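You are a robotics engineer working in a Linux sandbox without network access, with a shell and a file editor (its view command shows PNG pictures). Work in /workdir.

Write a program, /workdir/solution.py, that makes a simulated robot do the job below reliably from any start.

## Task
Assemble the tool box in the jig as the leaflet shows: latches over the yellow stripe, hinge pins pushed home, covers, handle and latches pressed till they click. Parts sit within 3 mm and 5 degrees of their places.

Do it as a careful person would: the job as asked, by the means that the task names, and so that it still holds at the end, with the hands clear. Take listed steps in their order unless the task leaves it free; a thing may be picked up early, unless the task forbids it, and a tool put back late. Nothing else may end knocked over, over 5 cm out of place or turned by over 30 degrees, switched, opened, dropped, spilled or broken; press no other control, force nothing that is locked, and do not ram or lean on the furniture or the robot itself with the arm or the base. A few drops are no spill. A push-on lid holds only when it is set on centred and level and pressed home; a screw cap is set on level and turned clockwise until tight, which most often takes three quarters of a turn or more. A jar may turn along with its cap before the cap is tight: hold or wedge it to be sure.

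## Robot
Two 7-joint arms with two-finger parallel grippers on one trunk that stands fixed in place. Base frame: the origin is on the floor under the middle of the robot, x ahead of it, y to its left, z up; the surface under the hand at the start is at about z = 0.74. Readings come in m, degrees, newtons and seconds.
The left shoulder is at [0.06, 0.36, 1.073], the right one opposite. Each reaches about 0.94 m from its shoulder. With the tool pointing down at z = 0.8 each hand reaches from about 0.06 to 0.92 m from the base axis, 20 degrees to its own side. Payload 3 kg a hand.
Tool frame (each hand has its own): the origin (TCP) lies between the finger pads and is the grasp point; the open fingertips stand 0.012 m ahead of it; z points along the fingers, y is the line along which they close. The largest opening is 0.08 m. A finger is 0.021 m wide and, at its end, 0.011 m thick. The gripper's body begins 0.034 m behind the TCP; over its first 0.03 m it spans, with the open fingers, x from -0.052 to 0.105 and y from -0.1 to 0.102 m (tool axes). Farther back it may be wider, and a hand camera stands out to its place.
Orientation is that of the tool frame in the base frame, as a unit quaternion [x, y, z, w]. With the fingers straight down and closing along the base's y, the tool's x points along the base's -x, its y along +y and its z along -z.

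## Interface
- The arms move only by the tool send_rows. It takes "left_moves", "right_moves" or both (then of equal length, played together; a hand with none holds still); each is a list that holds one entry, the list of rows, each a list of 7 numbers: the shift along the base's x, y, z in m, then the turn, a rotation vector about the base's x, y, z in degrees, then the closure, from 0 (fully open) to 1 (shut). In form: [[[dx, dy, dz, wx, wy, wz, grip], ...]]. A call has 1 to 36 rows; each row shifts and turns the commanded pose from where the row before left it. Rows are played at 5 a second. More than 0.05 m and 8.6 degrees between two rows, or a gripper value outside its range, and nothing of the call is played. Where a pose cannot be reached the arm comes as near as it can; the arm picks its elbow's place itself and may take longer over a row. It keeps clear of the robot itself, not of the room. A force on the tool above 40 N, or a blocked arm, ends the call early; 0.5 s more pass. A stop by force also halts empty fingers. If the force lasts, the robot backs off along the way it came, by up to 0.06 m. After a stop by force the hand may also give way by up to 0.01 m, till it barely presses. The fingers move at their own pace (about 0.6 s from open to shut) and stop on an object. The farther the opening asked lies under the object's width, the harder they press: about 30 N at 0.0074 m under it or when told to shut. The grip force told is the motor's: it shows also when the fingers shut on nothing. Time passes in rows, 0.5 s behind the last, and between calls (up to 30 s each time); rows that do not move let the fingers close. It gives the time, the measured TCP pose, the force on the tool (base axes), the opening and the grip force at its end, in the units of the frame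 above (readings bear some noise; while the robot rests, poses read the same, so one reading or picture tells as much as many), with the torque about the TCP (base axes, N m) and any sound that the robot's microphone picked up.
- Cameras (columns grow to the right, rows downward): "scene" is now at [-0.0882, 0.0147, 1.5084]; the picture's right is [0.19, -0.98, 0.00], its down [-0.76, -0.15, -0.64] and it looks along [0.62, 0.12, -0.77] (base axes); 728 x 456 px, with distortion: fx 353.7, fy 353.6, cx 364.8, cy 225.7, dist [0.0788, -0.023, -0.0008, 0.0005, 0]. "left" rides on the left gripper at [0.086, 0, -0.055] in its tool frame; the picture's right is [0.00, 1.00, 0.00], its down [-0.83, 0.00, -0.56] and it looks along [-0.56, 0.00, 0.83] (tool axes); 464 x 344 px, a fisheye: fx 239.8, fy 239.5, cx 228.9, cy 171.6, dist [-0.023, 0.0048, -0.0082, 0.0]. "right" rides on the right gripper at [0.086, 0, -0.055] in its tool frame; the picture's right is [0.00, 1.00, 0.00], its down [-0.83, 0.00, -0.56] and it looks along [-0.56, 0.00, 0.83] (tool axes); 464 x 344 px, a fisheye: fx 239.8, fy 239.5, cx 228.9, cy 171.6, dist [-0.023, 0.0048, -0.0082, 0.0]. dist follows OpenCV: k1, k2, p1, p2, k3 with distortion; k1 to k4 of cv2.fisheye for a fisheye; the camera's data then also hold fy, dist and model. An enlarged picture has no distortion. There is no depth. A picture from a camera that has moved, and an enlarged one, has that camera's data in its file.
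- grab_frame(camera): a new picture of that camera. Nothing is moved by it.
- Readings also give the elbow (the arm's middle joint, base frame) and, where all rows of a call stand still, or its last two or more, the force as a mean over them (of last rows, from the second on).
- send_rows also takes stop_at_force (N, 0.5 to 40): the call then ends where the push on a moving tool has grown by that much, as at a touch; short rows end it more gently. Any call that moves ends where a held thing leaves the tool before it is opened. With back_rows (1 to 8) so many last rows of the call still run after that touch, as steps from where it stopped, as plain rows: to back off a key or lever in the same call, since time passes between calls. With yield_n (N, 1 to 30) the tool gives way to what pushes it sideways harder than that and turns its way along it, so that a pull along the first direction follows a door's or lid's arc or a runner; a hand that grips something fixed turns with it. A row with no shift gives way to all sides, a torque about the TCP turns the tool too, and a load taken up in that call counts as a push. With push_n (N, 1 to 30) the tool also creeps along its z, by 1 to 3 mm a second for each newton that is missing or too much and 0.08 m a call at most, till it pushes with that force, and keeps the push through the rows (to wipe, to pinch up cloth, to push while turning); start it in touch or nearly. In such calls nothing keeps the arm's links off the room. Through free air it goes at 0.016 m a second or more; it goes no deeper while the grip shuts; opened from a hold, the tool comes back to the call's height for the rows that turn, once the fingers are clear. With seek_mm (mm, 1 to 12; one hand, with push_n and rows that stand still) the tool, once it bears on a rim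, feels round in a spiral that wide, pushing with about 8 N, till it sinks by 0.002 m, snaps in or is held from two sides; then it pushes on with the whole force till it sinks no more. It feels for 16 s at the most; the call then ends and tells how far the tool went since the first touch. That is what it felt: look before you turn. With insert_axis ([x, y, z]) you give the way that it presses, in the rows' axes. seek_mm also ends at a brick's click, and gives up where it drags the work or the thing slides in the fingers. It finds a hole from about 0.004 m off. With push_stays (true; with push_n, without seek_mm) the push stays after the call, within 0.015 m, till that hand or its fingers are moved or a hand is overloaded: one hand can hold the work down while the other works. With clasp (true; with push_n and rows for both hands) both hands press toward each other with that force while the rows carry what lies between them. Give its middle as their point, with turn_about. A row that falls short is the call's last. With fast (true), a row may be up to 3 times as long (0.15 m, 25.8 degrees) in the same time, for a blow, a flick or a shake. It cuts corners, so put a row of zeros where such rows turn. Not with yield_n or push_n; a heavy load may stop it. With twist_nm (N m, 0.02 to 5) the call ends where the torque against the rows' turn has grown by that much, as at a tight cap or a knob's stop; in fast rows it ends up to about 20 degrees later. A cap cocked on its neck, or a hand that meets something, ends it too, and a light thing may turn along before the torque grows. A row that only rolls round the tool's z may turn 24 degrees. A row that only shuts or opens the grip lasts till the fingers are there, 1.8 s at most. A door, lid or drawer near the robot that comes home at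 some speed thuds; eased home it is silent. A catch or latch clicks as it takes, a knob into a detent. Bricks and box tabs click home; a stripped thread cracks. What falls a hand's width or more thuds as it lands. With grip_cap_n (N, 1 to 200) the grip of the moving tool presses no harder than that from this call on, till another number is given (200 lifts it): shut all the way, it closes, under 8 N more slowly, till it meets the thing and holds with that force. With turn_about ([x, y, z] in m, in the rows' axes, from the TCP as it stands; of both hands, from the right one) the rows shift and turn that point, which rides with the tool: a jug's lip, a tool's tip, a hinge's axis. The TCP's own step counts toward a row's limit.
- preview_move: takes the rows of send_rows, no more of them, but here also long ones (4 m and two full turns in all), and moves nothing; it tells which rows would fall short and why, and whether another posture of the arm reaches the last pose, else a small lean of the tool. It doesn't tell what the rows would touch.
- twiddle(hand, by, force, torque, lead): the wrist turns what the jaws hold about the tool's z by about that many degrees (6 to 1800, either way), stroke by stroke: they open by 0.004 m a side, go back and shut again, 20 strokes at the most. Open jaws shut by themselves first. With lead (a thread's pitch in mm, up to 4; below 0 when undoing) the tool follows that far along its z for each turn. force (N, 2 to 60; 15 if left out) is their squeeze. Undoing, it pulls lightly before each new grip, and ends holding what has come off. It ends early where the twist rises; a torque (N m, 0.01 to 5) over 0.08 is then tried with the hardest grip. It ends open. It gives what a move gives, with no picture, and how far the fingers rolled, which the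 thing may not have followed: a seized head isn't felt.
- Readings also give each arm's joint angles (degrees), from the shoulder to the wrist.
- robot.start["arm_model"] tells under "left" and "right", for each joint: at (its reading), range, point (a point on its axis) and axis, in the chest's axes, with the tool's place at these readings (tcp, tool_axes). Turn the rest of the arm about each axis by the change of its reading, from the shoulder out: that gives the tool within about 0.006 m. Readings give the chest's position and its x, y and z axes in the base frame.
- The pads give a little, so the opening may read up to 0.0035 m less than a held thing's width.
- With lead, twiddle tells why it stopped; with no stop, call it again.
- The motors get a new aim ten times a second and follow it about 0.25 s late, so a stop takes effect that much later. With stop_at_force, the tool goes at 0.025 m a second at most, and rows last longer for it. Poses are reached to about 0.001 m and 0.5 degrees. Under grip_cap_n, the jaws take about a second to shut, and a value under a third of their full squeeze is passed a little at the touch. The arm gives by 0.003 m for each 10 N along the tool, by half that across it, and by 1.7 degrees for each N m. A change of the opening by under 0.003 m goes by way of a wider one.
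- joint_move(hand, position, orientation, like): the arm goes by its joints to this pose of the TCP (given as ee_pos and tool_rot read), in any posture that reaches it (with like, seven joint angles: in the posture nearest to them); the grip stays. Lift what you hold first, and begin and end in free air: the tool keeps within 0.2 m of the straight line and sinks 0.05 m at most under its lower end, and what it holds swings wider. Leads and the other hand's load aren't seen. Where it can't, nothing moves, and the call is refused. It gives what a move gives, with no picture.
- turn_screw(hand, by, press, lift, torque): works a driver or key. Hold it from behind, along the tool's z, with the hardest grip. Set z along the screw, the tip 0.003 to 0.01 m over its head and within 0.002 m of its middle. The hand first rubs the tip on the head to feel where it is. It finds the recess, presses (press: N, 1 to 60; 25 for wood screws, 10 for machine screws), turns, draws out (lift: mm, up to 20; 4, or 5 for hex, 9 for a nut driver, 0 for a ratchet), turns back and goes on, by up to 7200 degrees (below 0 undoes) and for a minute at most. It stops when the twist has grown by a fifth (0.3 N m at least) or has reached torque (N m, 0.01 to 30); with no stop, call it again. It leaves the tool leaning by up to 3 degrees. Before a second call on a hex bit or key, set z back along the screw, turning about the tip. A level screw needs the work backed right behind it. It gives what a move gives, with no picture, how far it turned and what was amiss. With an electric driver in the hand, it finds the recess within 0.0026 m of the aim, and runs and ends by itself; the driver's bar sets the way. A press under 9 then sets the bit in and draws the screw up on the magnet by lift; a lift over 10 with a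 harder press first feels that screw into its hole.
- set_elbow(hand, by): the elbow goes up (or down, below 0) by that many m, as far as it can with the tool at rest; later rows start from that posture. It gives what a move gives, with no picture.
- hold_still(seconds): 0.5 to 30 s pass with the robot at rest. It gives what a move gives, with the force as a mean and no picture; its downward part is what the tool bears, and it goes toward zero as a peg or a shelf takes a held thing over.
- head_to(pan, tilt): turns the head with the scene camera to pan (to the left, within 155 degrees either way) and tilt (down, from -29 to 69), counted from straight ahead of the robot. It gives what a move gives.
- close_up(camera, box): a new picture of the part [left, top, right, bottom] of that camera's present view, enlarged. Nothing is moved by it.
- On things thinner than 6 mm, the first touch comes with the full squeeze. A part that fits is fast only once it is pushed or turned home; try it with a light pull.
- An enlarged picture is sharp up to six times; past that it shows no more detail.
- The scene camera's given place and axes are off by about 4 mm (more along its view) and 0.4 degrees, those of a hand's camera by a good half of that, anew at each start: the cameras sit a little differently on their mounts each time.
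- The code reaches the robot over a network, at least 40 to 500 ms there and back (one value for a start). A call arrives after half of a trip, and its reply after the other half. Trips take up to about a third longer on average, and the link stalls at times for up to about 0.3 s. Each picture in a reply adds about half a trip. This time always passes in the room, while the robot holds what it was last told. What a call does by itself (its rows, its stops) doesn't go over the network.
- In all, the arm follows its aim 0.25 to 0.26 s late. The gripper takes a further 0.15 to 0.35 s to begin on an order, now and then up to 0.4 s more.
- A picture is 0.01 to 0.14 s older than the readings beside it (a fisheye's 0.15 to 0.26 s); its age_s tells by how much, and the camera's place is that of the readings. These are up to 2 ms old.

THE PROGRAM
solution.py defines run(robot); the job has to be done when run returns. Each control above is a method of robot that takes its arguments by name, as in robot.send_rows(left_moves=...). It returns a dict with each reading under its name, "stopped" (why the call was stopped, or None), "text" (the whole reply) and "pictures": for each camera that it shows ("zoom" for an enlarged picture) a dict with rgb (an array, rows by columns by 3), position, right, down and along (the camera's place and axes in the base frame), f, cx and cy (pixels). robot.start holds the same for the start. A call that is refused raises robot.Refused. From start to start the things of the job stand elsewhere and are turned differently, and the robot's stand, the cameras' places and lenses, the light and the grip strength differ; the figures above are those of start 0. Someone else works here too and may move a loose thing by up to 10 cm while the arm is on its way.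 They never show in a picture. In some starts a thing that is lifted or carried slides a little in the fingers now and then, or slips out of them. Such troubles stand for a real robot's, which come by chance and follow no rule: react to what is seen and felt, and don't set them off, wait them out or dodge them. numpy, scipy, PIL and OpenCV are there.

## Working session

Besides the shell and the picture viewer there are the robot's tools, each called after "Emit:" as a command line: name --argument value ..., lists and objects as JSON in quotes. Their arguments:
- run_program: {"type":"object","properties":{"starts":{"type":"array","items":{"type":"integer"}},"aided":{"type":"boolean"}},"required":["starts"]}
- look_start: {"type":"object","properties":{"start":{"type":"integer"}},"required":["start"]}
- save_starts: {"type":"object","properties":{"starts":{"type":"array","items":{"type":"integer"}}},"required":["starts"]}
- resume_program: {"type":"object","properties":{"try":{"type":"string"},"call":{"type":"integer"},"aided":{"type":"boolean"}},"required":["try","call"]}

Start 0 reads:
t: 0.0
left_ee_pos: [0.5197, 0.3632, 1.0476]
left_tool_rot: [0.0, 1.0, 0.0, 0.0]
left_force: [-1.1, -0.2, 0.4]
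left_torque: [-0.01, 0.02, 0.04]
left_width: 0.08
left_grasp_force: 0.0
left_joint angles: [-1.7, -13.5, 1.3, 137.3, 0.4, 56.2, -0.7]
left_elbow: [0.0645, 0.3568, 1.4049]
right_ee_pos: [0.6669, -0.1486, 1.0361]
right_tool_rot: [0.0, 1.0, 0.0, 0.0]
right_force: [0.5, 0.3, -0.4]
right_torque: [-0.01, 0.0, 0.02]
right_width: 0.0799
right_grasp_force: 0.1
right_joint angles: [14.7, 18.1, 5.1, 99.6, -1.8, 62.4, 20.3]
right_elbow: [0.2286, -0.3067, 1.3491]
chest position: [-0.0, -0.0001, 1.0729]
chest axes: [[1.0, 0.0, 0.0], [0.0, 1.0, 0.0], [0.0, 0.0, 1.0]]
head pan, tilt: [10.9, 50.6]
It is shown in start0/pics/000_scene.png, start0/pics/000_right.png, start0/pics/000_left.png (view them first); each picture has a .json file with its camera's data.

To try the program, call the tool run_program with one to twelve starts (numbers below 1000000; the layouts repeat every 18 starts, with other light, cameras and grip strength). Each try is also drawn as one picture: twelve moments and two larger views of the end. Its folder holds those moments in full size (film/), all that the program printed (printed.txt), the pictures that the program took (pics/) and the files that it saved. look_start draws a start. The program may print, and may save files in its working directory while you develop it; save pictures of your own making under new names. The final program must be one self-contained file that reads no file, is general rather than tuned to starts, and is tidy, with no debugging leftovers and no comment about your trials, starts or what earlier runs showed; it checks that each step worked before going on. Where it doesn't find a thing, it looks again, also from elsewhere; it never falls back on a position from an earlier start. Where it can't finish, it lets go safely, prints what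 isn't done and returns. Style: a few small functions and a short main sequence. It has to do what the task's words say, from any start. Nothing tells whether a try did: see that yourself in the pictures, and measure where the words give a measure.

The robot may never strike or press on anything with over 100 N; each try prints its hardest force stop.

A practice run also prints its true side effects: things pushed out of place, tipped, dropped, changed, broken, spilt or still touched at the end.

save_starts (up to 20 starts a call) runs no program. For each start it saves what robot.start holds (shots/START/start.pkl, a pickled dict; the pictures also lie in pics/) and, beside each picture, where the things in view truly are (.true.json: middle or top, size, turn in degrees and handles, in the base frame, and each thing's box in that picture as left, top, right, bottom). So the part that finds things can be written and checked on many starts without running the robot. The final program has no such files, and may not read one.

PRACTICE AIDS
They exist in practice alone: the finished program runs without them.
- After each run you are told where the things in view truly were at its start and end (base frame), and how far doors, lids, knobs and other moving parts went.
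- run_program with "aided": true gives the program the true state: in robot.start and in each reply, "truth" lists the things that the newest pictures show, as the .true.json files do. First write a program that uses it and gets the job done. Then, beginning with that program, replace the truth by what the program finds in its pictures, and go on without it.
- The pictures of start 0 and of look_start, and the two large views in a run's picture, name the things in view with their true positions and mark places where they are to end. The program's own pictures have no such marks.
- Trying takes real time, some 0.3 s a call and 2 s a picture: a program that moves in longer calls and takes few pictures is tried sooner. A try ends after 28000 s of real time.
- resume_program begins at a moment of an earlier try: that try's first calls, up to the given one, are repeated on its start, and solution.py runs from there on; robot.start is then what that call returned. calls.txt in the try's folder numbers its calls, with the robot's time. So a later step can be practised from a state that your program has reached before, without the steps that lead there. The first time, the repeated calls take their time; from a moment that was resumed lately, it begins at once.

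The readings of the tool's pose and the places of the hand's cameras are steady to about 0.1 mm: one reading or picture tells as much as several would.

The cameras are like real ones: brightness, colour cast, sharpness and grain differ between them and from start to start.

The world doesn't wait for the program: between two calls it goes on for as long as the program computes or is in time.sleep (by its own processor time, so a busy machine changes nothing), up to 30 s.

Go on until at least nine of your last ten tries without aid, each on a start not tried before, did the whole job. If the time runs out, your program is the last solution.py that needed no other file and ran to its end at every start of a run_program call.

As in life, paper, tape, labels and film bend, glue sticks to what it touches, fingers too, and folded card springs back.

```bash
cd /workdir; ls -laR . | head -60; cat start0/pics/*.json; nproc; free -g; python3 -V
```

```text
.:
total 16
drwxr-xr-x  4 agent agent 4096 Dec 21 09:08 .
drwxr-xr-x 22 root  root  4096 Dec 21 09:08 ..
drwxr-xr-x  2 agent agent 4096 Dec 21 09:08 pics
drwxr-xr-x  3 agent agent 4096 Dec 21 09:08 start0

./pics:
total 8
drwxr-xr-x 2 agent agent 4096 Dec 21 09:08 .
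drwxr-xr-x 4 agent agent 4096 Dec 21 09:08 ..

./start0:
total 12
drwxr-xr-x 3 agent agent 4096 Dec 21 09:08 .
drwxr-xr-x 4 agent agent 4096 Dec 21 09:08 ..
drwxr-xr-x 2 agent agent 4096 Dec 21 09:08 pics

./start0/pics:
total 968
drwxr-xr-x 2 agent agent   4096 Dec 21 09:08 .
drwxr-xr-x 3 agent agent   4096 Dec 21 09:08 ..
-rw-r--r-- 1 agent agent    270 Jan  1  1970 000_left.json
-rw-r--r-- 1 agent agent 255356 Jan  1  1970 000_left.png
-rw-r--r-- 1 agent agent    270 Jan  1  1970 000_right.json
-rw-r--r-- 1 agent agent 236558 Jan  1  1970 000_right.png
-rw-r--r-- 1 agent agent    277 Jan  1  1970 000_scene.json
-rw-r--r-- 1 agent agent 474057 Jan  1  1970 000_scene.png
{"position": [0.4356, 0.3619, 1.1013], "right": [0.0013, 1.0, -0.0008], "down": [0.8262, -0.0007, 0.5635], "along": [0.5635, -0.0014, -0.8262], "f": 239.8, "cx": 228.9, "cy": 171.6, "fy": 239.5, "dist": [-0.023, 0.0048, -0.0082, 0.0], "model": "fisheye", "age_s": 0.183}{"position": [0.5813, -0.149, 1.0912], "right": [0.0013, 1.0, -0.0005], "down": [0.8262, -0.0008, 0.5634], "along": [0.5634, -0.0012, -0.8262], "f": 239.8, "cx": 228.9, "cy": 171.6, "fy": 239.5, "dist": [-0.023, 0.0048, -0.0082, 0.0], "model": "fisheye", "age_s": 0.159}{"position": [-0.0882, 0.0147, 1.5084], "right": [0.1895, -0.9819, 0.0], "down": [-0.7584, -0.1463, -0.6351], "along": [0.6236, 0.1203, -0.7724], "f": 353.7, "cx": 364.8, "cy": 225.7, "fy": 353.6, "dist": [0.0788, -0.023, -0.0008, 0.0005, 0], "model": "radial", "age_s": 0.029}2
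               total        used        free      shared  buff/cache   available
Mem:               3           0           3           0           0           3
Swap:              0           0           0
Python 3.13.15
```

View /workdir/start0/pics/000_scene.png

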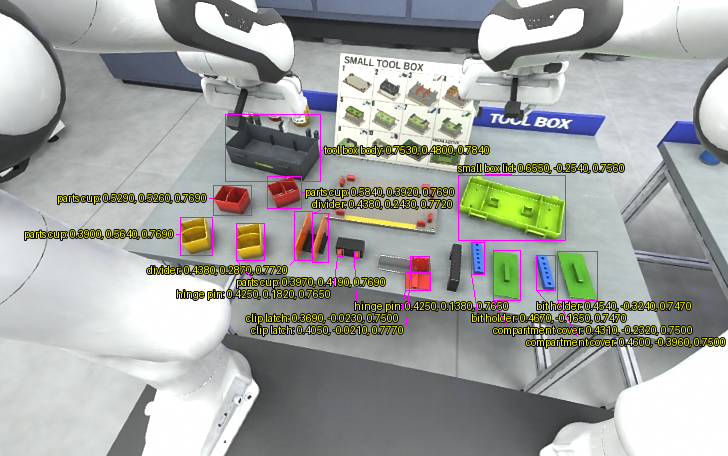

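View /workdir/start0/pics/000_right.png

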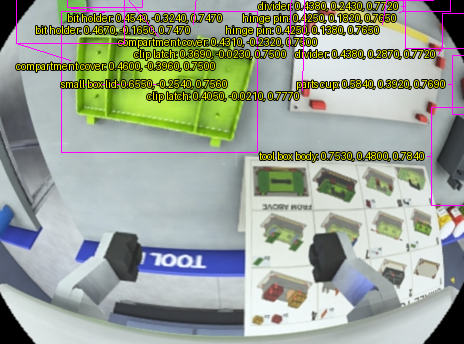

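View /workdir/start0/pics/000_left.png

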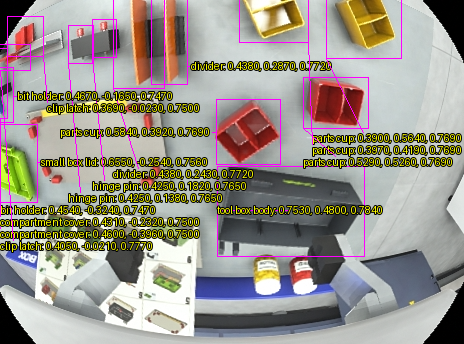

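Emit:
save_starts --starts '[0,1,2,3,4,5,6,7,8,9,10,11,12,13,14,15,16,17]'

```text
shots/0: start.pkl, pics/000_scene.true.json, pics/000_right.true.json, pics/000_left.true.json
shots/1: start.pkl, pics/000_scene.true.json, pics/000_right.true.json, pics/000_left.true.json
shots/2: start.pkl, pics/000_scene.true.json, pics/000_right.true.json, pics/000_left.true.json
shots/3: start.pkl, pics/000_scene.true.json, pics/000_right.true.json, pics/000_left.true.json
shots/4: start.pkl, pics/000_scene.true.json, pics/000_right.true.json, pics/000_left.true.json
shots/5: start.pkl, pics/000_scene.true.json, pics/000_right.true.json, pics/000_left.true.json
shots/6: start.pkl, pics/000_scene.true.json, pics/000_right.true.json, pics/000_left.true.json
shots/7: start.pkl, pics/000_scene.true.json, pics/000_right.true.json, pics/000_left.true.json
shots/8: start.pkl, pics/000_scene.true.json, pics/000_right.true.json, pics/000_left.true.json
shots/9: start.pkl, pics/000_scene.true.json, pics/000_right.true.json, pics/000_left.true.json
shots/10: start.pkl, pics/000_scene.true.json, pics/000_right.true.json, pics/000_left.true.json
shots/11: start.pkl, pics/000_scene.true.json, pics/000_right.true.json, pics/000_left.true.json
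shots/12: start.pkl, pics/000_scene.true.json, pics/000_right.true.json, pics/000_left.true.json
shots/13: start.pkl, pics/000_scene.true.json, pics/000_right.true.json, pics/000_left.true.json
shots/14: start.pkl, pics/000_scene.true.json, pics/000_right.true.json, pics/000_left.true.json
shots/15: start.pkl, pics/000_scene.true.json, pics/000_right.true.json, pics/000_left.true.json
shots/16: start.pkl, pics/000_scene.true.json, pics/000_right.true.json, pics/000_left.true.json
shots/17: start.pkl, pics/000_scene.true.json, pics/000_right.true.json, pics/000_left.true.json
```

```bash
cd /workdir; ls -R shots | head -40; cat shots/0/pics/*scene*.true.json; python3 -c "
import pickle
d=pickle.load(open('shots/0/start.pkl','rb'))
for k,v in d.items():
    if k=='pictures':
        for c,p in v.items(): print(c,{a:(b if a!='rgb' else b.shape) for a,b in p.items()})
    else: print(k,':',v)
"; pip list 2>/dev/null
```

```text
shots:
0
1
10
11
12
13
14
15
16
17
2
3
4
5
6
7
8
9

shots/0:
pics
start.pkl

shots/0/pics:
000_left.json
000_left.png
000_left.true.json
000_right.json
000_right.png
000_right.true.json
000_scene.json
000_scene.png
000_scene.true.json

shots/1:
pics
start.pkl

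shots/1/pics:
{"time_s": 0.0, "things": [{"name": "tool box body", "centre": [0.753, 0.48, 0.784], "size": [0.26, 0.157, 0.089], "yaw": -99.0, "tilt": 0, "foot_top_z": [0.74, 0.829], "box": [225, 114, 320, 181]}, {"name": "small box lid", "centre": [0.655, -0.254, 0.756], "size": [0.26, 0.16, 0.032], "yaw": -103.0, "tilt": 0, "foot_top_z": [0.74, 0.772], "box": [458, 175, 565, 240]}, {"name": "divider", "centre": [0.438, 0.287, 0.772], "size": [0.003, 0.123, 0.056], "yaw": -90.0, "tilt": 0, "foot_top_z": [0.744, 0.8], "box": [294, 211, 312, 260]}, {"name": "divider", "centre": [0.438, 0.243, 0.772], "size": [0.003, 0.123, 0.056], "yaw": -90.0, "tilt": 0, "foot_top_z": [0.744, 0.8], "box": [312, 213, 328, 262]}, {"name": "parts cup", "centre": [0.39, 0.564, 0.769], "size": [0.076, 0.06, 0.058], "yaw": -149.0, "tilt": 0, "foot_top_z": [0.74, 0.798], "box": [180, 217, 212, 255]}, {"name": "parts cup", "centre": [0.397, 0.419, 0.769], "size": [0.076, 0.06, 0.058], "yaw": 24.0, "tilt": 0, "foot_top_z": [0.74, 0.798], "box": [236, 223, 264, 260]}, {"name": "parts cup", "centre": [0.529, 0.526, 0.769], "size": [0.076, 0.06, 0.058], "yaw": -91.0, "tilt": 0, "foot_top_z": [0.74, 0.798], "box": [213, 185, 251, 215]}, {"name": "parts cup", "centre": [0.584, 0.392, 0.769], "size": [0.076, 0.06, 0.058], "yaw": -51.0, "tilt": 0, "foot_top_z": [0.74, 0.798], "box": [267, 176, 301, 208]}, {"name": "hinge pin", "centre": [0.425, 0.182, 0.765], "size": [0.011, 0.011, 0.052], "yaw": -90.0, "tilt": 90, "foot_top_z": [0.76, 0.771], "box": [337, 249, 343, 256]}, {"name": "bit holder", "centre": [0.454, -0.324, 0.747], "size": [0.022, 0.092, 0.014], "yaw": -85.0, "tilt": 0, "foot_top_z": [0.74, 0.754], "box": [536, 255, 555, 290]}, {"name": "hinge pin", "centre": [0.425, 0.138, 0.765], "size":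 [0.011, 0.011, 0.052], "yaw": -90.0, "tilt": 90, "foot_top_z": [0.76, 0.771], "box": [354, 251, 359, 258]}, {"name": "bit holder", "centre": [0.467, -0.165, 0.747], "size": [0.022, 0.092, 0.014], "yaw": -86.0, "tilt": 0, "foot_top_z": [0.74, 0.754], "box": [471, 242, 484, 274]}, {"name": "compartment cover", "centre": [0.431, -0.232, 0.75], "size": [0.059, 0.129, 0.021], "yaw": -92.0, "tilt": 0, "foot_top_z": [0.74, 0.761], "box": [493, 250, 520, 300]}, {"name": "clip latch", "centre": [0.369, -0.023, 0.75], "size": [0.04, 0.014, 0.06], "yaw": -176.0, "tilt": 90, "foot_top_z": [0.74, 0.759], "box": [405, 272, 430, 290]}, {"name": "compartment cover", "centre": [0.46, -0.396, 0.75], "size": [0.059, 0.129, 0.021], "yaw": 94.0, "tilt": 0, "foot_top_z": [0.74, 0.761], "box": [557, 251, 597, 300]}, {"name": "clip latch", "centre": [0.405, -0.021, 0.777], "size": [0.04, 0.014, 0.06], "yaw": -90.0, "tilt": 1, "foot_top_z": [0.747, 0.807], "box": [410, 256, 429, 273]}]}stopped : None
text : t: 0.0
left_ee_pos: [0.5197, 0.3632, 1.0476]
left_tool_rot: [0.0, 1.0, 0.0, 0.0]
left_force: [-1.1, -0.2, 0.4]
left_torque: [-0.01, 0.02, 0.04]
left_width: 0.08
left_grasp_force: 0.0
left_joint angles: [-1.7, -13.5, 1.3, 137.3, 0.4, 56.2, -0.7]
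left_elbow: [0.0645, 0.3568, 1.4049]
right_ee_pos: [0.6669, -0.1486, 1.0361]
right_tool_rot: [0.0, 1.0, 0.0, 0.0]
right_force: [0.5, 0.3, -0.4]
right_torque: [-0.01, 0.0, 0.02]
right_width: 0.0799
right_grasp_force: 0.1
right_joint angles: [14.7, 18.1, 5.1, 99.6, -1.8, 62.4, 20.3]
right_elbow: [0.2286, -0.3067, 1.3491]
chest position: [-0.0, -0.0001, 1.0729]
chest axes: [[1.0, 0.0, 0.0], [0.0, 1.0, 0.0], [0.0, 0.0, 1.0]]
head pan, tilt: [10.9, 50.6]
t : 0.0
left_ee_pos : [0.5197, 0.3632, 1.0476]
left_tool_rot : [0.0, 1.0, 0.0, 0.0]
left_force : [-1.1, -0.2, 0.4]
left_torque : [-0.01, 0.02, 0.04]
left_width : 0.08
left_grasp_force : 0.0
left_joint angles : [-1.7, -13.5, 1.3, 137.3, 0.4, 56.2, -0.7]
left_elbow : [0.0645, 0.3568, 1.4049]
right_ee_pos : [0.6669, -0.1486, 1.0361]
right_tool_rot : [0.0, 1.0, 0.0, 0.0]
right_force : [0.5, 0.3, -0.4]
right_torque : [-0.01, 0.0, 0.02]
right_width : 0.0799
right_grasp_force : 0.1
right_joint angles : [14.7, 18.1, 5.1, 99.6, -1.8, 62.4, 20.3]
right_elbow : [0.2286, -0.3067, 1.3491]
chest position : [-0.0, -0.0001, 1.0729]
chest axes : [[1.0, 0.0, 0.0], [0.0, 1.0, 0.0], [0.0, 0.0, 1.0]]
head pan, tilt : [10.9, 50.6]
scene {'position': array([-0.0882,  0.0147,  1.5084]), 'right': array([ 0.1895, -0.9819,  0.    ]), 'down': array([-0.7584, -0.1463, -0.6351]), 'along': array([ 0.6236,  0.1203, -0.7724]), 'f': 353.7, 'cx': 364.8, 'cy': 225.7, 'fy': 353.6, 'dist': array([ 0.0788, -0.023 , -0.0008,  0.0005,  0.    ]), 'model': 'radial', 'age_s': 0.029, 'rgb': (456, 728, 3)}
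right {'position': array([ 0.5813, -0.149 ,  1.0912]), 'right': array([ 1.3e-03,  1.0e+00, -5.0e-04]), 'down': array([ 8.262e-01, -8.000e-04,  5.634e-01]), 'along': array([ 0.5634, -0.0012, -0.8262]), 'f': 239.8, 'cx': 228.9, 'cy': 171.6, 'fy': 239.5, 'dist': array([-0.023 ,  0.0048, -0.0082,  0.    ]), 'model': 'fisheye', 'age_s': 0.159, 'rgb': (344, 464, 3)}
left {'position': array([0.4356, 0.3619, 1.1013]), 'right': array([ 1.3e-03,  1.0e+00, -8.0e-04]), 'down': array([ 8.262e-01, -7.000e-04,  5.635e-01]), 'along': array([ 0.5635, -0.0014, -0.8262]), 'f': 239.8, 'cx': 228.9, 'cy': 171.6, 'fy': 239.5, 'dist': array([-0.023 ,  0.0048, -0.0082,  0.    ]), 'model': 'fisheye', 'age_s': 0.183, 'rgb': (344, 464, 3)}
arm_model : {'left': {'at': [-1.73, -13.49, 1.28, 137.26, 0.36, 56.22, -0.69], 'range': [[-164.0, 164.0], [-99.0, 99.0], [-164.0, 164.0], [6.0, 174.0], [-164.0, 164.0], [-33.0, 179.0], [-209.0, 119.0]], 'point': [[0.06, 0.36, 0.0], [0.06, 0.36, 0.0], [-0.0137, 0.3578, 0.3073], [0.0665, 0.3584, 0.3265], [0.4316, 0.3622, 0.1816], [0.4316, 0.3622, 0.1816], [0.5196, 0.3633, 0.0746]], 'axis': [[0.0, 0.0, -1.0], [-0.0301, 0.9995, 0.0], [0.2332, 0.007, -0.9724], [-0.0085, 1.0, 0.0052], [-0.8312, -0.0099, 0.5559], [-0.012, 0.9999, 0.0], [-0.0001, 0.0, 1.0]], 'slides': [False, False, False, False, False, False, False], 'tcp': [0.5196, 0.3633, -0.0254], 'tool_axes': [[-1.0, 0.0, -0.0001], [0.0, 1.0, 0.0], [0.0001, 0.0, -1.0]]}, 'right': {'at': [14.67, 18.08, 5.09, 99.57, -1.78, 62.42, 20.32], 'range': [[-164.0, 164.0], [-99.0, 99.0], [-164.0, 164.0], [6.0, 174.0], [-164.0, 164.0], [-33.0, 179.0], [-209.0, 119.0]], 'point': [[0.06, -0.36, 0.0], [0.06, -0.36, 0.0], [0.1549, -0.3352, 0.3004], [0.2286, -0.3083, 0.2749], [0.5845, -0.1792, 0.1702], [0.5845, -0.1792, 0.1702], [0.667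, -0.1486, 0.0632]], 'axis': [[0.0, 0.0, 1.0], [-0.2532, 0.9674, 0.0], [0.3002, 0.0786, 0.9506], [-0.3337, 0.9423, 0.0275], [0.8312, 0.3079, -0.4629], [-0.3474, 0.9377, 0.0], [0.0, 0.0, -1.0]], 'slides': [False, False, False, False, False, False, False], 'tcp': [0.667, -0.1486, -0.0368], 'tool_axes': [[-1.0, -0.0001, 0.0], [-0.0001, 1.0, 0.0], [0.0, 0.0, -1.0]]}}
```

```bash
cd /workdir; pip list 2>/dev/null; python3 -c "
import numpy, scipy, cv2, PIL; print(numpy.__version__, scipy.__version__, cv2.__version__, PIL.__version__)
try:
    import matplotlib; print('mpl')
except Exception as e: print(e)
"; which gcc g++ cc
cat > solution.py <<'EOF'
import numpy as np
from PIL import Image
def run(robot):
    r = robot.close_up(camera="scene", box=[330, 45, 480, 175])
    print(r["text"])
    z = r["pictures"]["zoom"]
    print({k:(v if k!='rgb' else v.shape) for k,v in z.items()})
    r = robot.close_up(camera="scene", box=[310, 160, 460, 250])
    r = robot.close_up(camera="scene", box=[285, 200, 405, 280])
    r = robot.close_up(camera="scene", box=[370, 225, 490, 305])
    r = robot.close_up(camera="scene", box=[450, 165, 575, 250])
    r = robot.close_up(camera="scene", box=[215, 105, 335, 190])
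    r = robot.close_up(camera="right", box=[235, 145, 464, 344])
    print(r["text"])
    z = r["pictures"]["zoom"]
    print({k:(v if k!='rgb' else v.shape) for k,v in z.items()})
EOF
python3 -c "
from PIL import Image
ims=[Image.open(f'shots/{i}/pics/000_scene.png') for i in range(18)]
for k in range(3):
    W=Image.new('RGB',(728*2,456*3))
    for j in range(6): W.paste(ims[k*6+j],((j%2)*728,(j//2)*456))
    W.save(f'pics/all{k}.png')
"
```

```text
2.3.5 1.16.1 4.12.0 12.3.0
No module named 'matplotlib'which: no gcc in (/usr/local/sbin:/usr/local/bin:/usr/sbin:/usr/bin:/sbin:/bin)
which: no g++ in (/usr/local/sbin:/usr/local/bin:/usr/sbin:/usr/bin:/sbin:/bin)
which: no cc in (/usr/local/sbin:/usr/local/bin:/usr/sbin:/usr/bin:/sbin:/bin)
```

Emit:
run_program --starts '[0]' --aided true

```text
start 0: the program ran to its end; ended at 4 s after 7 calls; force stops 0; side effects: none; picture: runs/002_start0/film.png
truly, at the start (base frame, m): tool box body middle [0.753, 0.48, 0.784], turned -99.0 degrees; small box lid middle [0.655, -0.254, 0.756], turned -103.0 degrees; divider middle [0.438, 0.287, 0.772], turned -90.0 degrees; divider middle [0.438, 0.243, 0.772], turned -90.0 degrees; parts cup middle [0.39, 0.564, 0.769], turned -149.0 degrees; parts cup middle [0.397, 0.419, 0.769], turned 24.0 degrees; parts cup middle [0.529, 0.526, 0.769], turned -91.0 degrees; parts cup middle [0.584, 0.392, 0.769], turned -51.0 degrees; hinge pin middle [0.425, 0.182, 0.765], turned -90.0 degrees; bit holder middle [0.454, -0.324, 0.747], turned -85.0 degrees; hinge pin middle [0.425, 0.138, 0.765], turned -90.0 degrees; bit holder middle [0.467, -0.165, 0.747], turned -86.0 degrees; compartment cover middle [0.431, -0.232, 0.75], turned -92.0 degrees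; clip latch middle [0.369, -0.023, 0.75], turned -176.0 degrees; compartment cover middle [0.46, -0.396, 0.75], turned 94.0 degrees; clip latch middle [0.405, -0.021, 0.777], turned -90.0 degrees
truly, at the end (base frame, m): tool box body middle [0.753, 0.48, 0.784], turned -99.0 degrees; small box lid middle [0.655, -0.254, 0.756], turned -103.0 degrees; divider middle [0.438, 0.287, 0.772], turned -90.0 degrees; divider middle [0.438, 0.243, 0.772], turned -90.0 degrees; parts cup middle [0.39, 0.564, 0.769], turned -149.0 degrees; parts cup middle [0.397, 0.419, 0.769], turned 24.0 degrees; parts cup middle [0.529, 0.526, 0.769], turned -91.0 degrees; parts cup middle [0.584, 0.392, 0.769], turned -51.0 degrees; hinge pin middle [0.425, 0.182, 0.765], turned -90.0 degrees; bit holder middle [0.454, -0.324, 0.747], turned -85.0 degrees; hinge pin middle [0.425, 0.138, 0.765], turned -90.0 degrees; bit holder middle [0.467, -0.165, 0.747], turned -86.0 degrees; compartment cover middle [0.431, -0.232, 0.75], turned -92.0 degrees; clip latch middle [0.369, -0.023, 0.75], turned -176.0 degrees; compartment cover middle [0.46, -0.396, 0.75], turned 94.0 degrees; clip latch middle [0.405, -0.021, 0.777], turned -90.0 degrees
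3.57 times; it has an f, cx and cy of its own
{'position': array([-0.0882,  0.0147,  1.5084]), 'right': array([ 0.1895, -0.9819,  0.    ]), 'down': array([-0.7584, -0.1463, -0.6351]), 'along': array([ 0.6236,  0.1203, -0.7724]), 'f': 1262.9, 'cx': 222.3, 'cy': 632.5, 'age_s': 0.046, 'rgb': (453, 728, 3)}
0.83 times; it has an f, cx and cy of its own
{'position': array([ 0.5813, -0.1489,  1.0912]), 'right': array([ 1.3e-03,  1.0e+00, -5.0e-04]), 'down': array([ 8.262e-01, -8.000e-04,  5.634e-01]), 'along': array([ 0.5634, -0.0012, -0.8262]), 'f': 199.6, 'cx': 35.9, 'cy': 35.9, 'age_s': 0.17, 'rgb': (464, 464, 3)}
```

```bash
cd /workdir; ls -R runs; cat runs/002_start0/calls.txt
```

```text
runs:
002_start0

runs/002_start0:
calls.txt
film
film.png
pics
printed.txt
solution.py

runs/002_start0/film:
00_0s.png
01_0s.png
02_0s.png
03_0s.png
04_0s.png
05_0s.png
06_4s.png
07_4s.png
08_4s.png
09_4s.png
10_4s.png
11_4s.png

runs/002_start0/pics:
000_left.json
000_left.png
000_right.json
000_right.png
000_scene.json
000_scene.png
001_zoom.json
001_zoom.png
002_zoom.json
002_zoom.png
003_zoom.json
003_zoom.png
004_zoom.json
004_zoom.png
005_zoom.json
005_zoom.png
006_zoom.json
006_zoom.png
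007_zoom.json
007_zoom.png
1 0.2 s close_up
2 0.8 s close_up
3 1.4 s close_up
4 2.0 s close_up
5 2.6 s close_up
6 3.2 s close_up
7 3.8 s close_up
```

View /workdir/runs/002_start0/film.png

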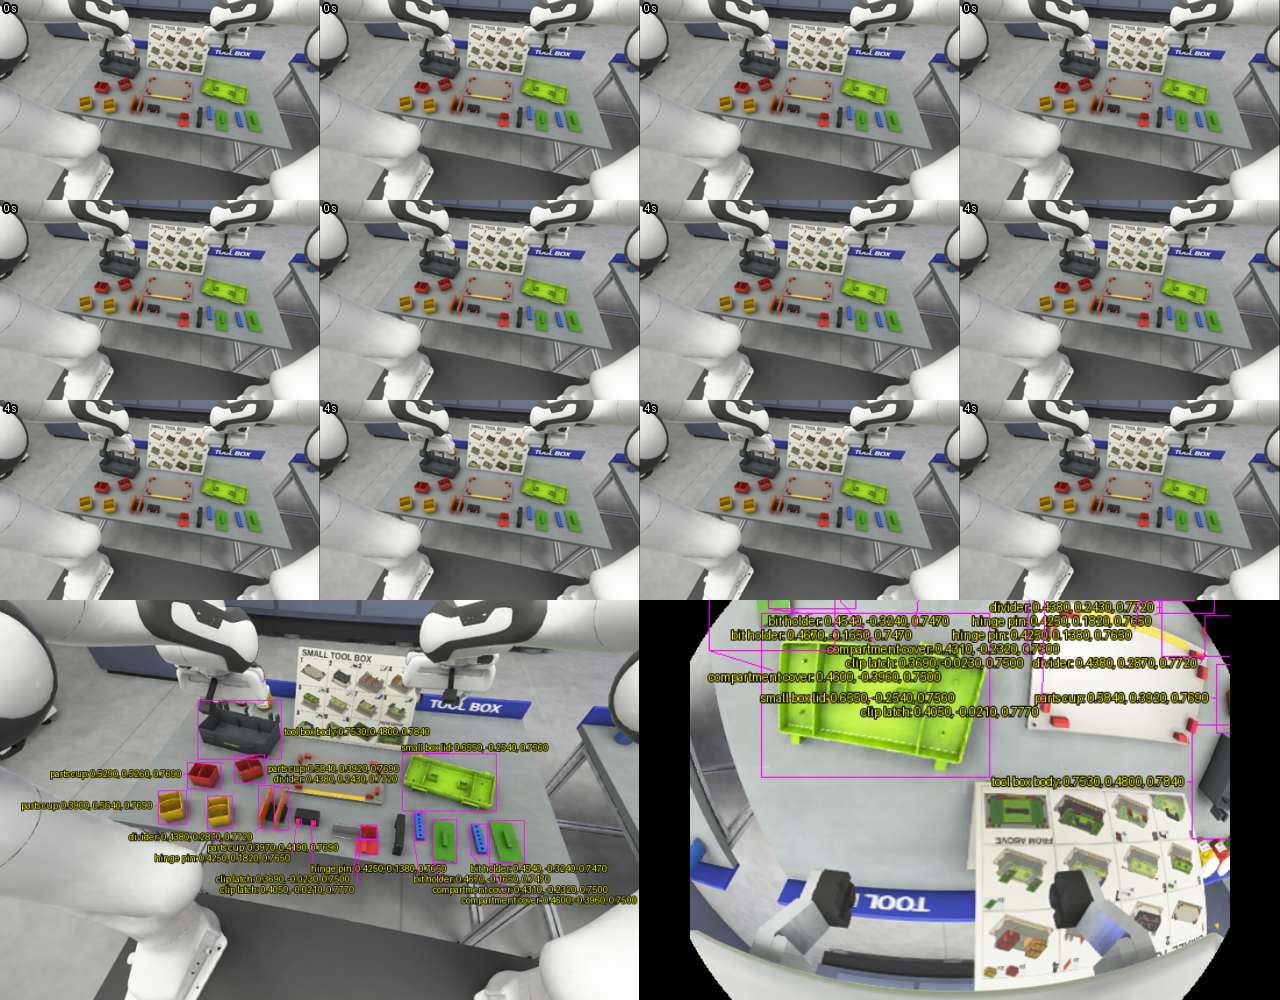

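View /workdir/pics/all0.png

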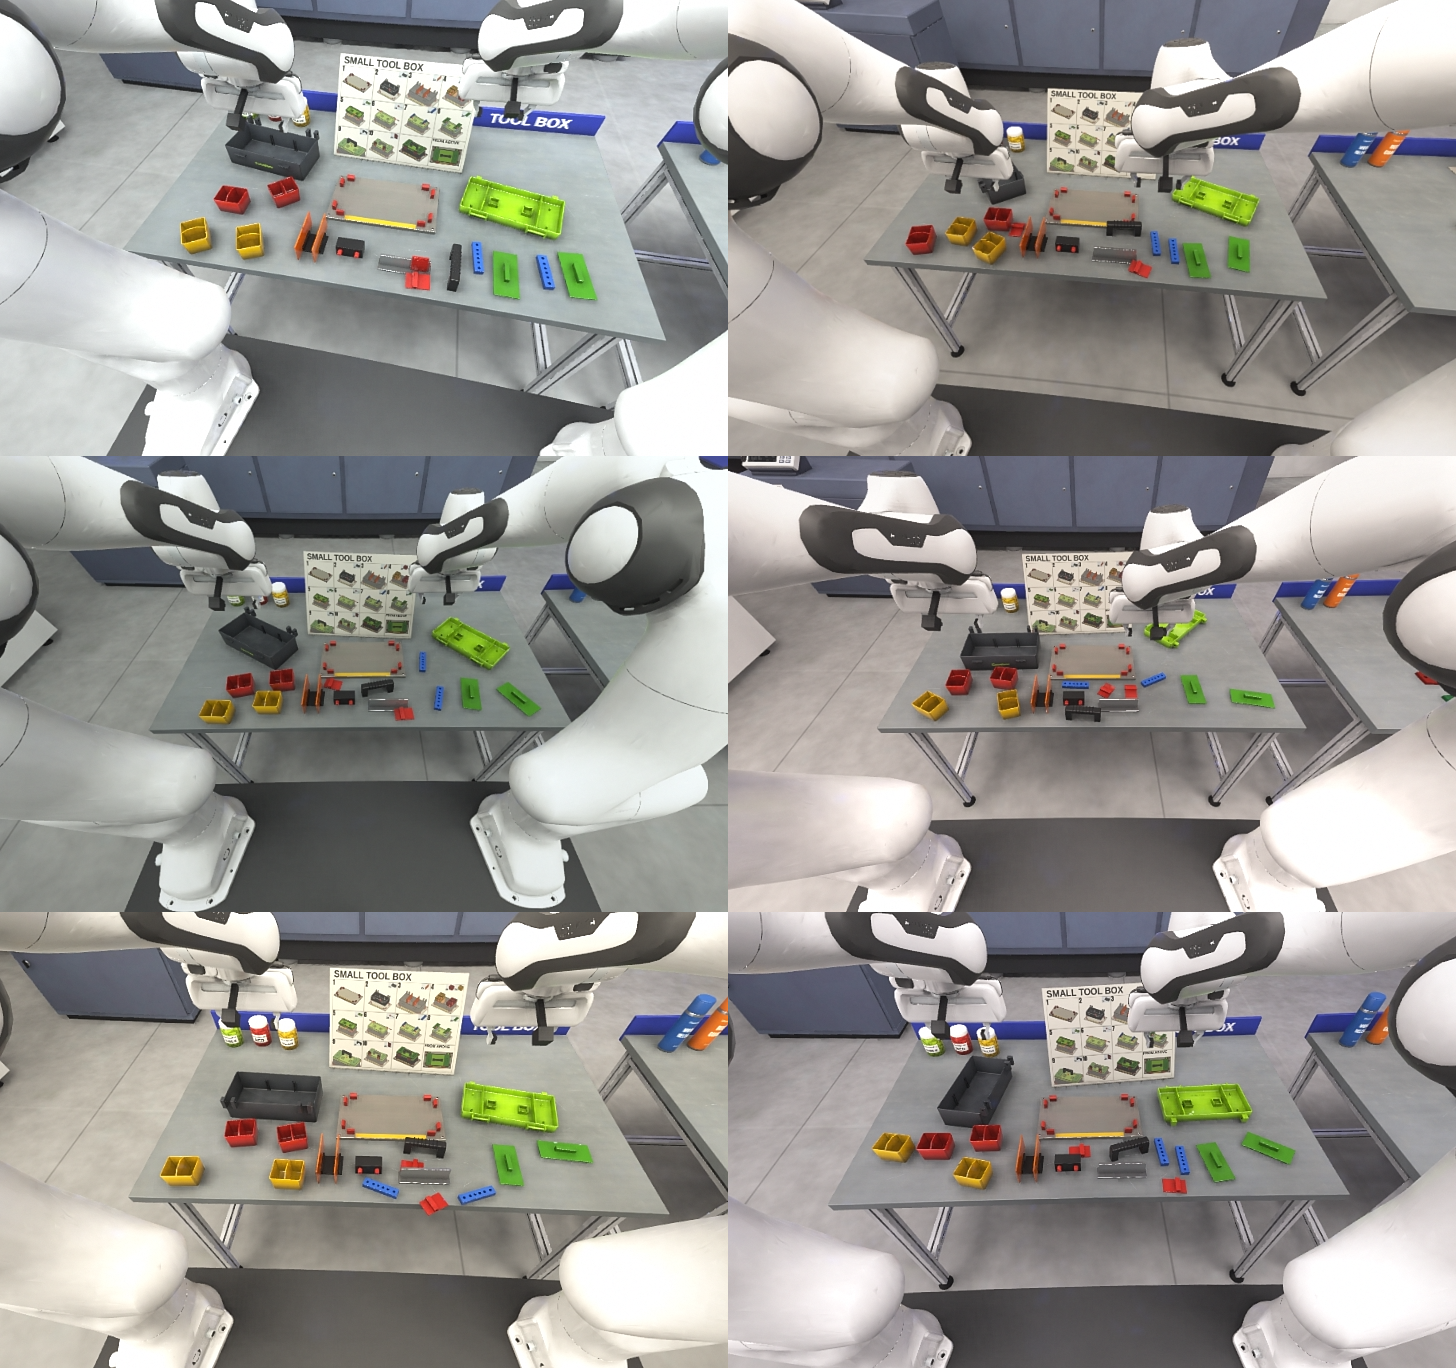

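View /workdir/runs/002_start0/pics/001_zoom.png

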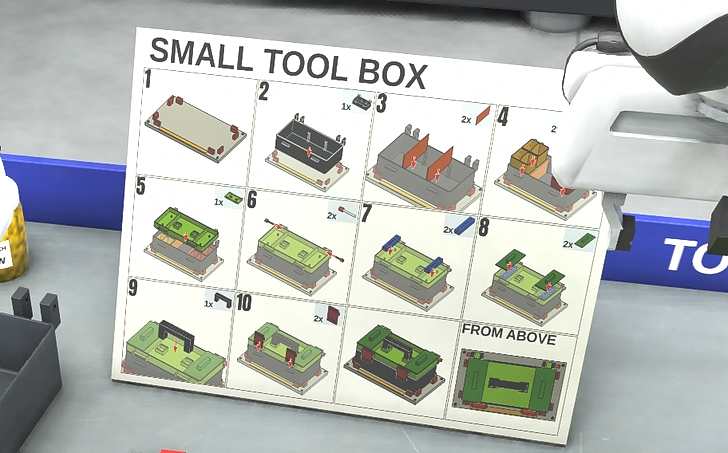

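View /workdir/runs/002_start0/pics/002_zoom.png

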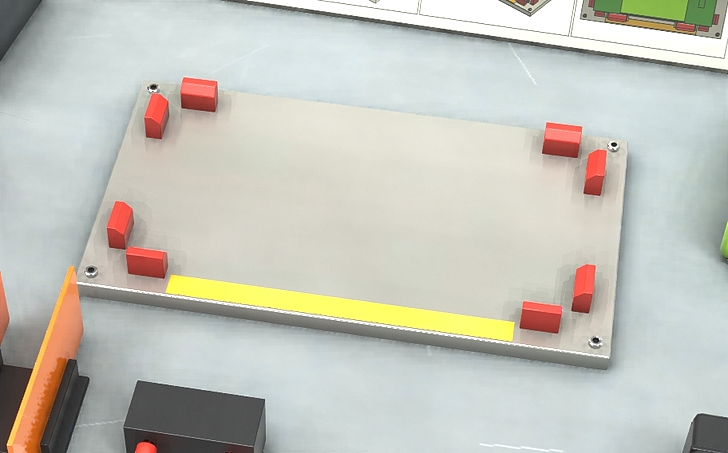

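View /workdir/runs/002_start0/pics/003_zoom.png

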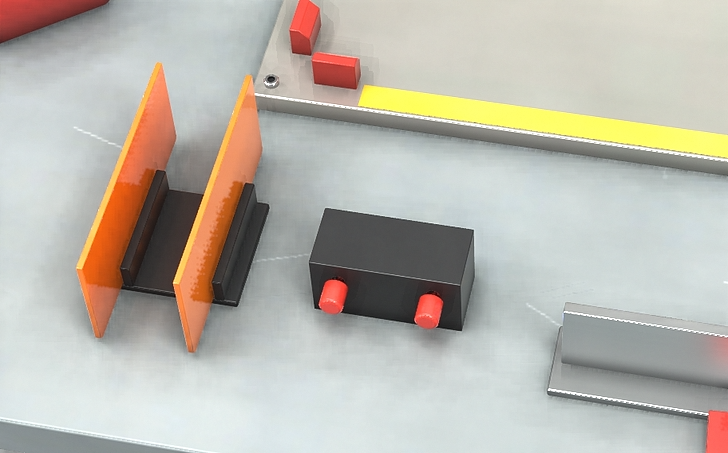

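View /workdir/runs/002_start0/pics/004_zoom.png

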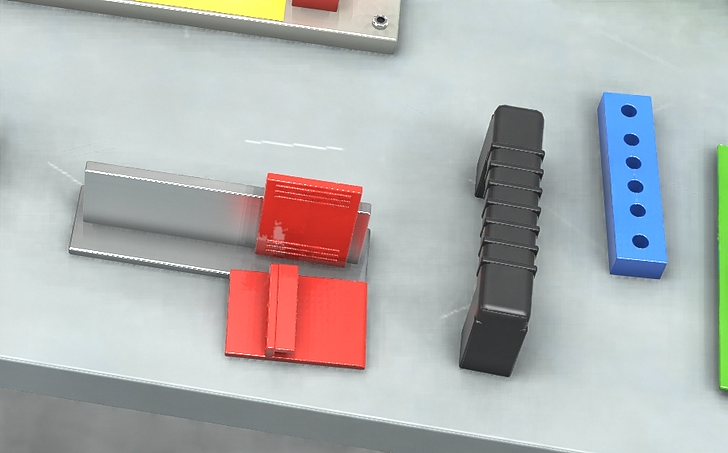

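View /workdir/runs/002_start0/pics/005_zoom.png

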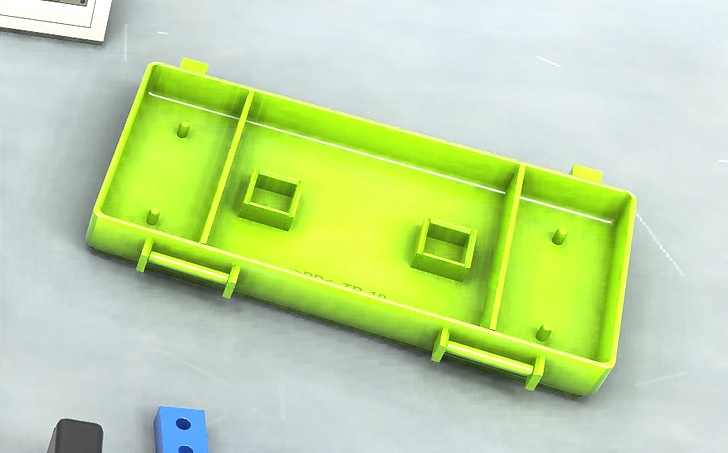

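View /workdir/runs/002_start0/pics/006_zoom.png

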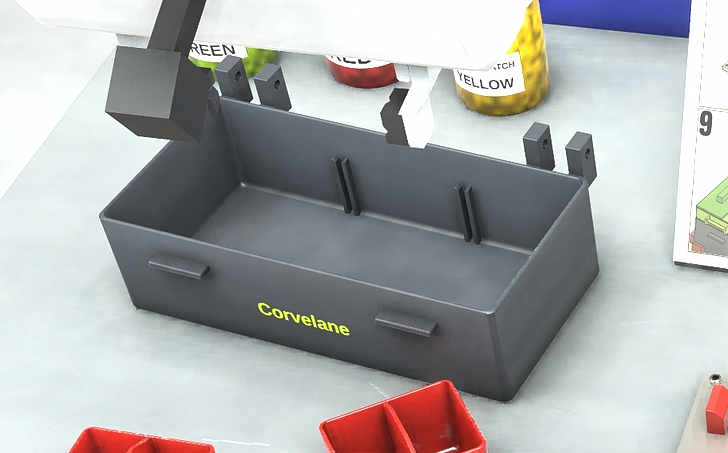

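```bash
cd /workdir; cat > tr.py <<'EOF'
import json,sys
for s in range(18):
    T={}
    seen=[]
    for c in ('scene','left','right'):
        for t in json.load(open(f'shots/{s}/pics/000_{c}.true.json'))['things']:
            k=(t['name'],tuple(t['centre']))
            if k not in seen:
                seen.append(k); T.setdefault(t['name'],[]).append(t)
    print('start',s)
    for n in sys.argv[1:]:
        for k in T:
            if n in k: print('   ',k,[(t['centre'],t['yaw'],t['tilt']) for t in T[k]])
    if s==0 or len(sys.argv)==1: print(sorted(T))
EOF
python3 tr.py latch body lid | head -90
```

```text
start 0
    clip latch [([0.369, -0.023, 0.75], -176.0, 90), ([0.405, -0.021, 0.777], -90.0, 1)]
    tool box body [([0.753, 0.48, 0.784], -99.0, 0)]
    small box lid [([0.655, -0.254, 0.756], -103.0, 0)]
['bit holder', 'clip latch', 'compartment cover', 'divider', 'hinge pin', 'parts cup', 'small box lid', 'tool box body']
start 1
    clip latch [([0.642, 0.336, 0.747], 88.0, 90), ([0.519, -0.061, 0.75], 160.0, 88)]
    tool box body [([0.891, 0.481, 0.784], 36.0, 0)]
    small box lid [([0.841, -0.314, 0.756], -116.0, 0)]
start 2
    clip latch [([0.499, 0.104, 0.747], 166.0, 90), ([0.373, -0.134, 0.75], -175.0, 91)]
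    tool box body [([0.692, 0.39, 0.784], -122.0, 0)]
    small box lid [([0.694, -0.417, 0.756], -135.0, 0)]
start 3
    clip latch [([0.578, -0.05, 0.747], -123.0, 90), ([0.573, -0.133, 0.747], 90.0, 90)]
    tool box body [([0.747, 0.329, 0.784], -88.0, 0)]
    small box lid [([0.927, -0.348, 0.756], 137.0, 0)]
start 4
    clip latch [([0.437, -0.106, 0.75], -9.0, 89), ([0.331, -0.153, 0.747], -150.0, 90)]
    tool box body [([0.656, 0.296, 0.784], 87.0, 0)]
    small box lid [([0.66, -0.399, 0.756], -102.0, 0)]
start 5
    clip latch [([0.53, 0.029, 0.747], 3.0, 90), ([0.41, -0.22, 0.747], -5.0, 90)]
    tool box body [([0.76, 0.347, 0.784], 169.0, 0)]
    small box lid [([0.705, -0.356, 0.756], 92.0, 0)]
start 6
    clip latch [([0.526, -0.162, 0.747], -174.0, 90), ([0.564, -0.021, 0.756], -112.0, 103)]
    tool box body [([0.709, 0.268, 0.784], -105.0, 0)]
    small box lid [([0.761, -0.487, 0.756], -111.0, 0)]
start 7
    clip latch [([0.683, -0.181, 0.747], -30.0, 90), ([0.373, -0.011, 0.75], 165.0, 88)]
    tool box body [([0.668, 0.456, 0.784], -79.0, 0)]
    small box lid [([0.69, -0.343, 0.756], 169.0, 0)]
start 8
    clip latch [([0.742, -0.163, 0.757], -28.0, 105), ([0.596, -0.122, 0.75], -23.0, 88)]
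    tool box body [([0.808, 0.328, 0.784], -76.0, 0)]
    small box lid [([0.788, -0.432, 0.756], 79.0, 0)]
start 9
    clip latch [([0.517, -0.087, 0.747], -6.0, 90), ([0.474, 0.004, 0.75], -12.0, 92)]
    tool box body [([0.787, 0.496, 0.784], 68.0, 0)]
    small box lid [([0.718, -0.221, 0.756], -90.0, 0)]
start 10
    clip latch [([0.748, -0.266, 0.755], -89.0, 90), ([0.513, -0.057, 0.747], -36.0, 90)]
    tool box body [([0.802, 0.258, 0.784], -95.0, 0)]
    small box lid [([0.772, -0.42, 0.756], -91.0, 0)]
start 11
    clip latch [([0.468, -0.016, 0.747], 38.0, 90), ([0.342, 0.059, 0.747], -83.0, 90)]
    tool box body [([0.692, 0.537, 0.784], 98.0, 0)]
    small box lid [([0.739, -0.279, 0.756], -12.0, 0)]
start 12
    clip latch [([0.379, -0.266, 0.747], 93.0, 90), ([0.352, 0.112, 0.747], -87.0, 90)]
    tool box body [([0.715, 0.418, 0.784], 138.0, 0)]
    small box lid [([0.613, -0.259, 0.756], -89.0, 0)]
start 13
    clip latch [([0.434, 0.0, 0.747], 85.0, 90), ([0.632, -0.144, 0.747], 171.0, 90)]
    tool box body [([0.779, 0.39, 0.784], -89.0, 0)]
    small box lid [([0.815, -0.239, 0.756], -3.0, 0)]
start 14
    clip latch [([0.824, -0.082, 0.754], 45.0, 99), ([0.808, -0.165, 0.758], 103.0, 87)]
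    tool box body [([0.729, 0.303, 0.784], -89.0, 0)]
    small box lid [([0.819, -0.398, 0.756], -83.0, 0)]
start 15
    clip latch [([0.539, -0.011, 0.747], 5.0, 90), ([0.405, -0.059, 0.749], 104.0, 85)]
    tool box body [([0.724, 0.26, 0.784], -85.0, 0)]
    small box lid [([0.664, -0.373, 0.756], -94.0, 0)]
start 16
    clip latch [([0.706, -0.3, 0.747], -88.0, 90), ([0.45, -0.019, 0.747], -101.0, 90)]
    tool box body [([0.815, 0.286, 0.784], 69.0, 0)]
    small box lid [([0.741, -0.478, 0.756], 179.0, 0)]
start 17
    clip latch [([0.78, -0.211, 0.753], 29.0, 96), ([0.56, -0.3, 0.747], -125.0, 90)]
    tool box body [([0.805, 0.333, 0.784], -177.0, 0)]
    small box lid [([0.715, -0.452, 0.756], -81.0, 0)]
```

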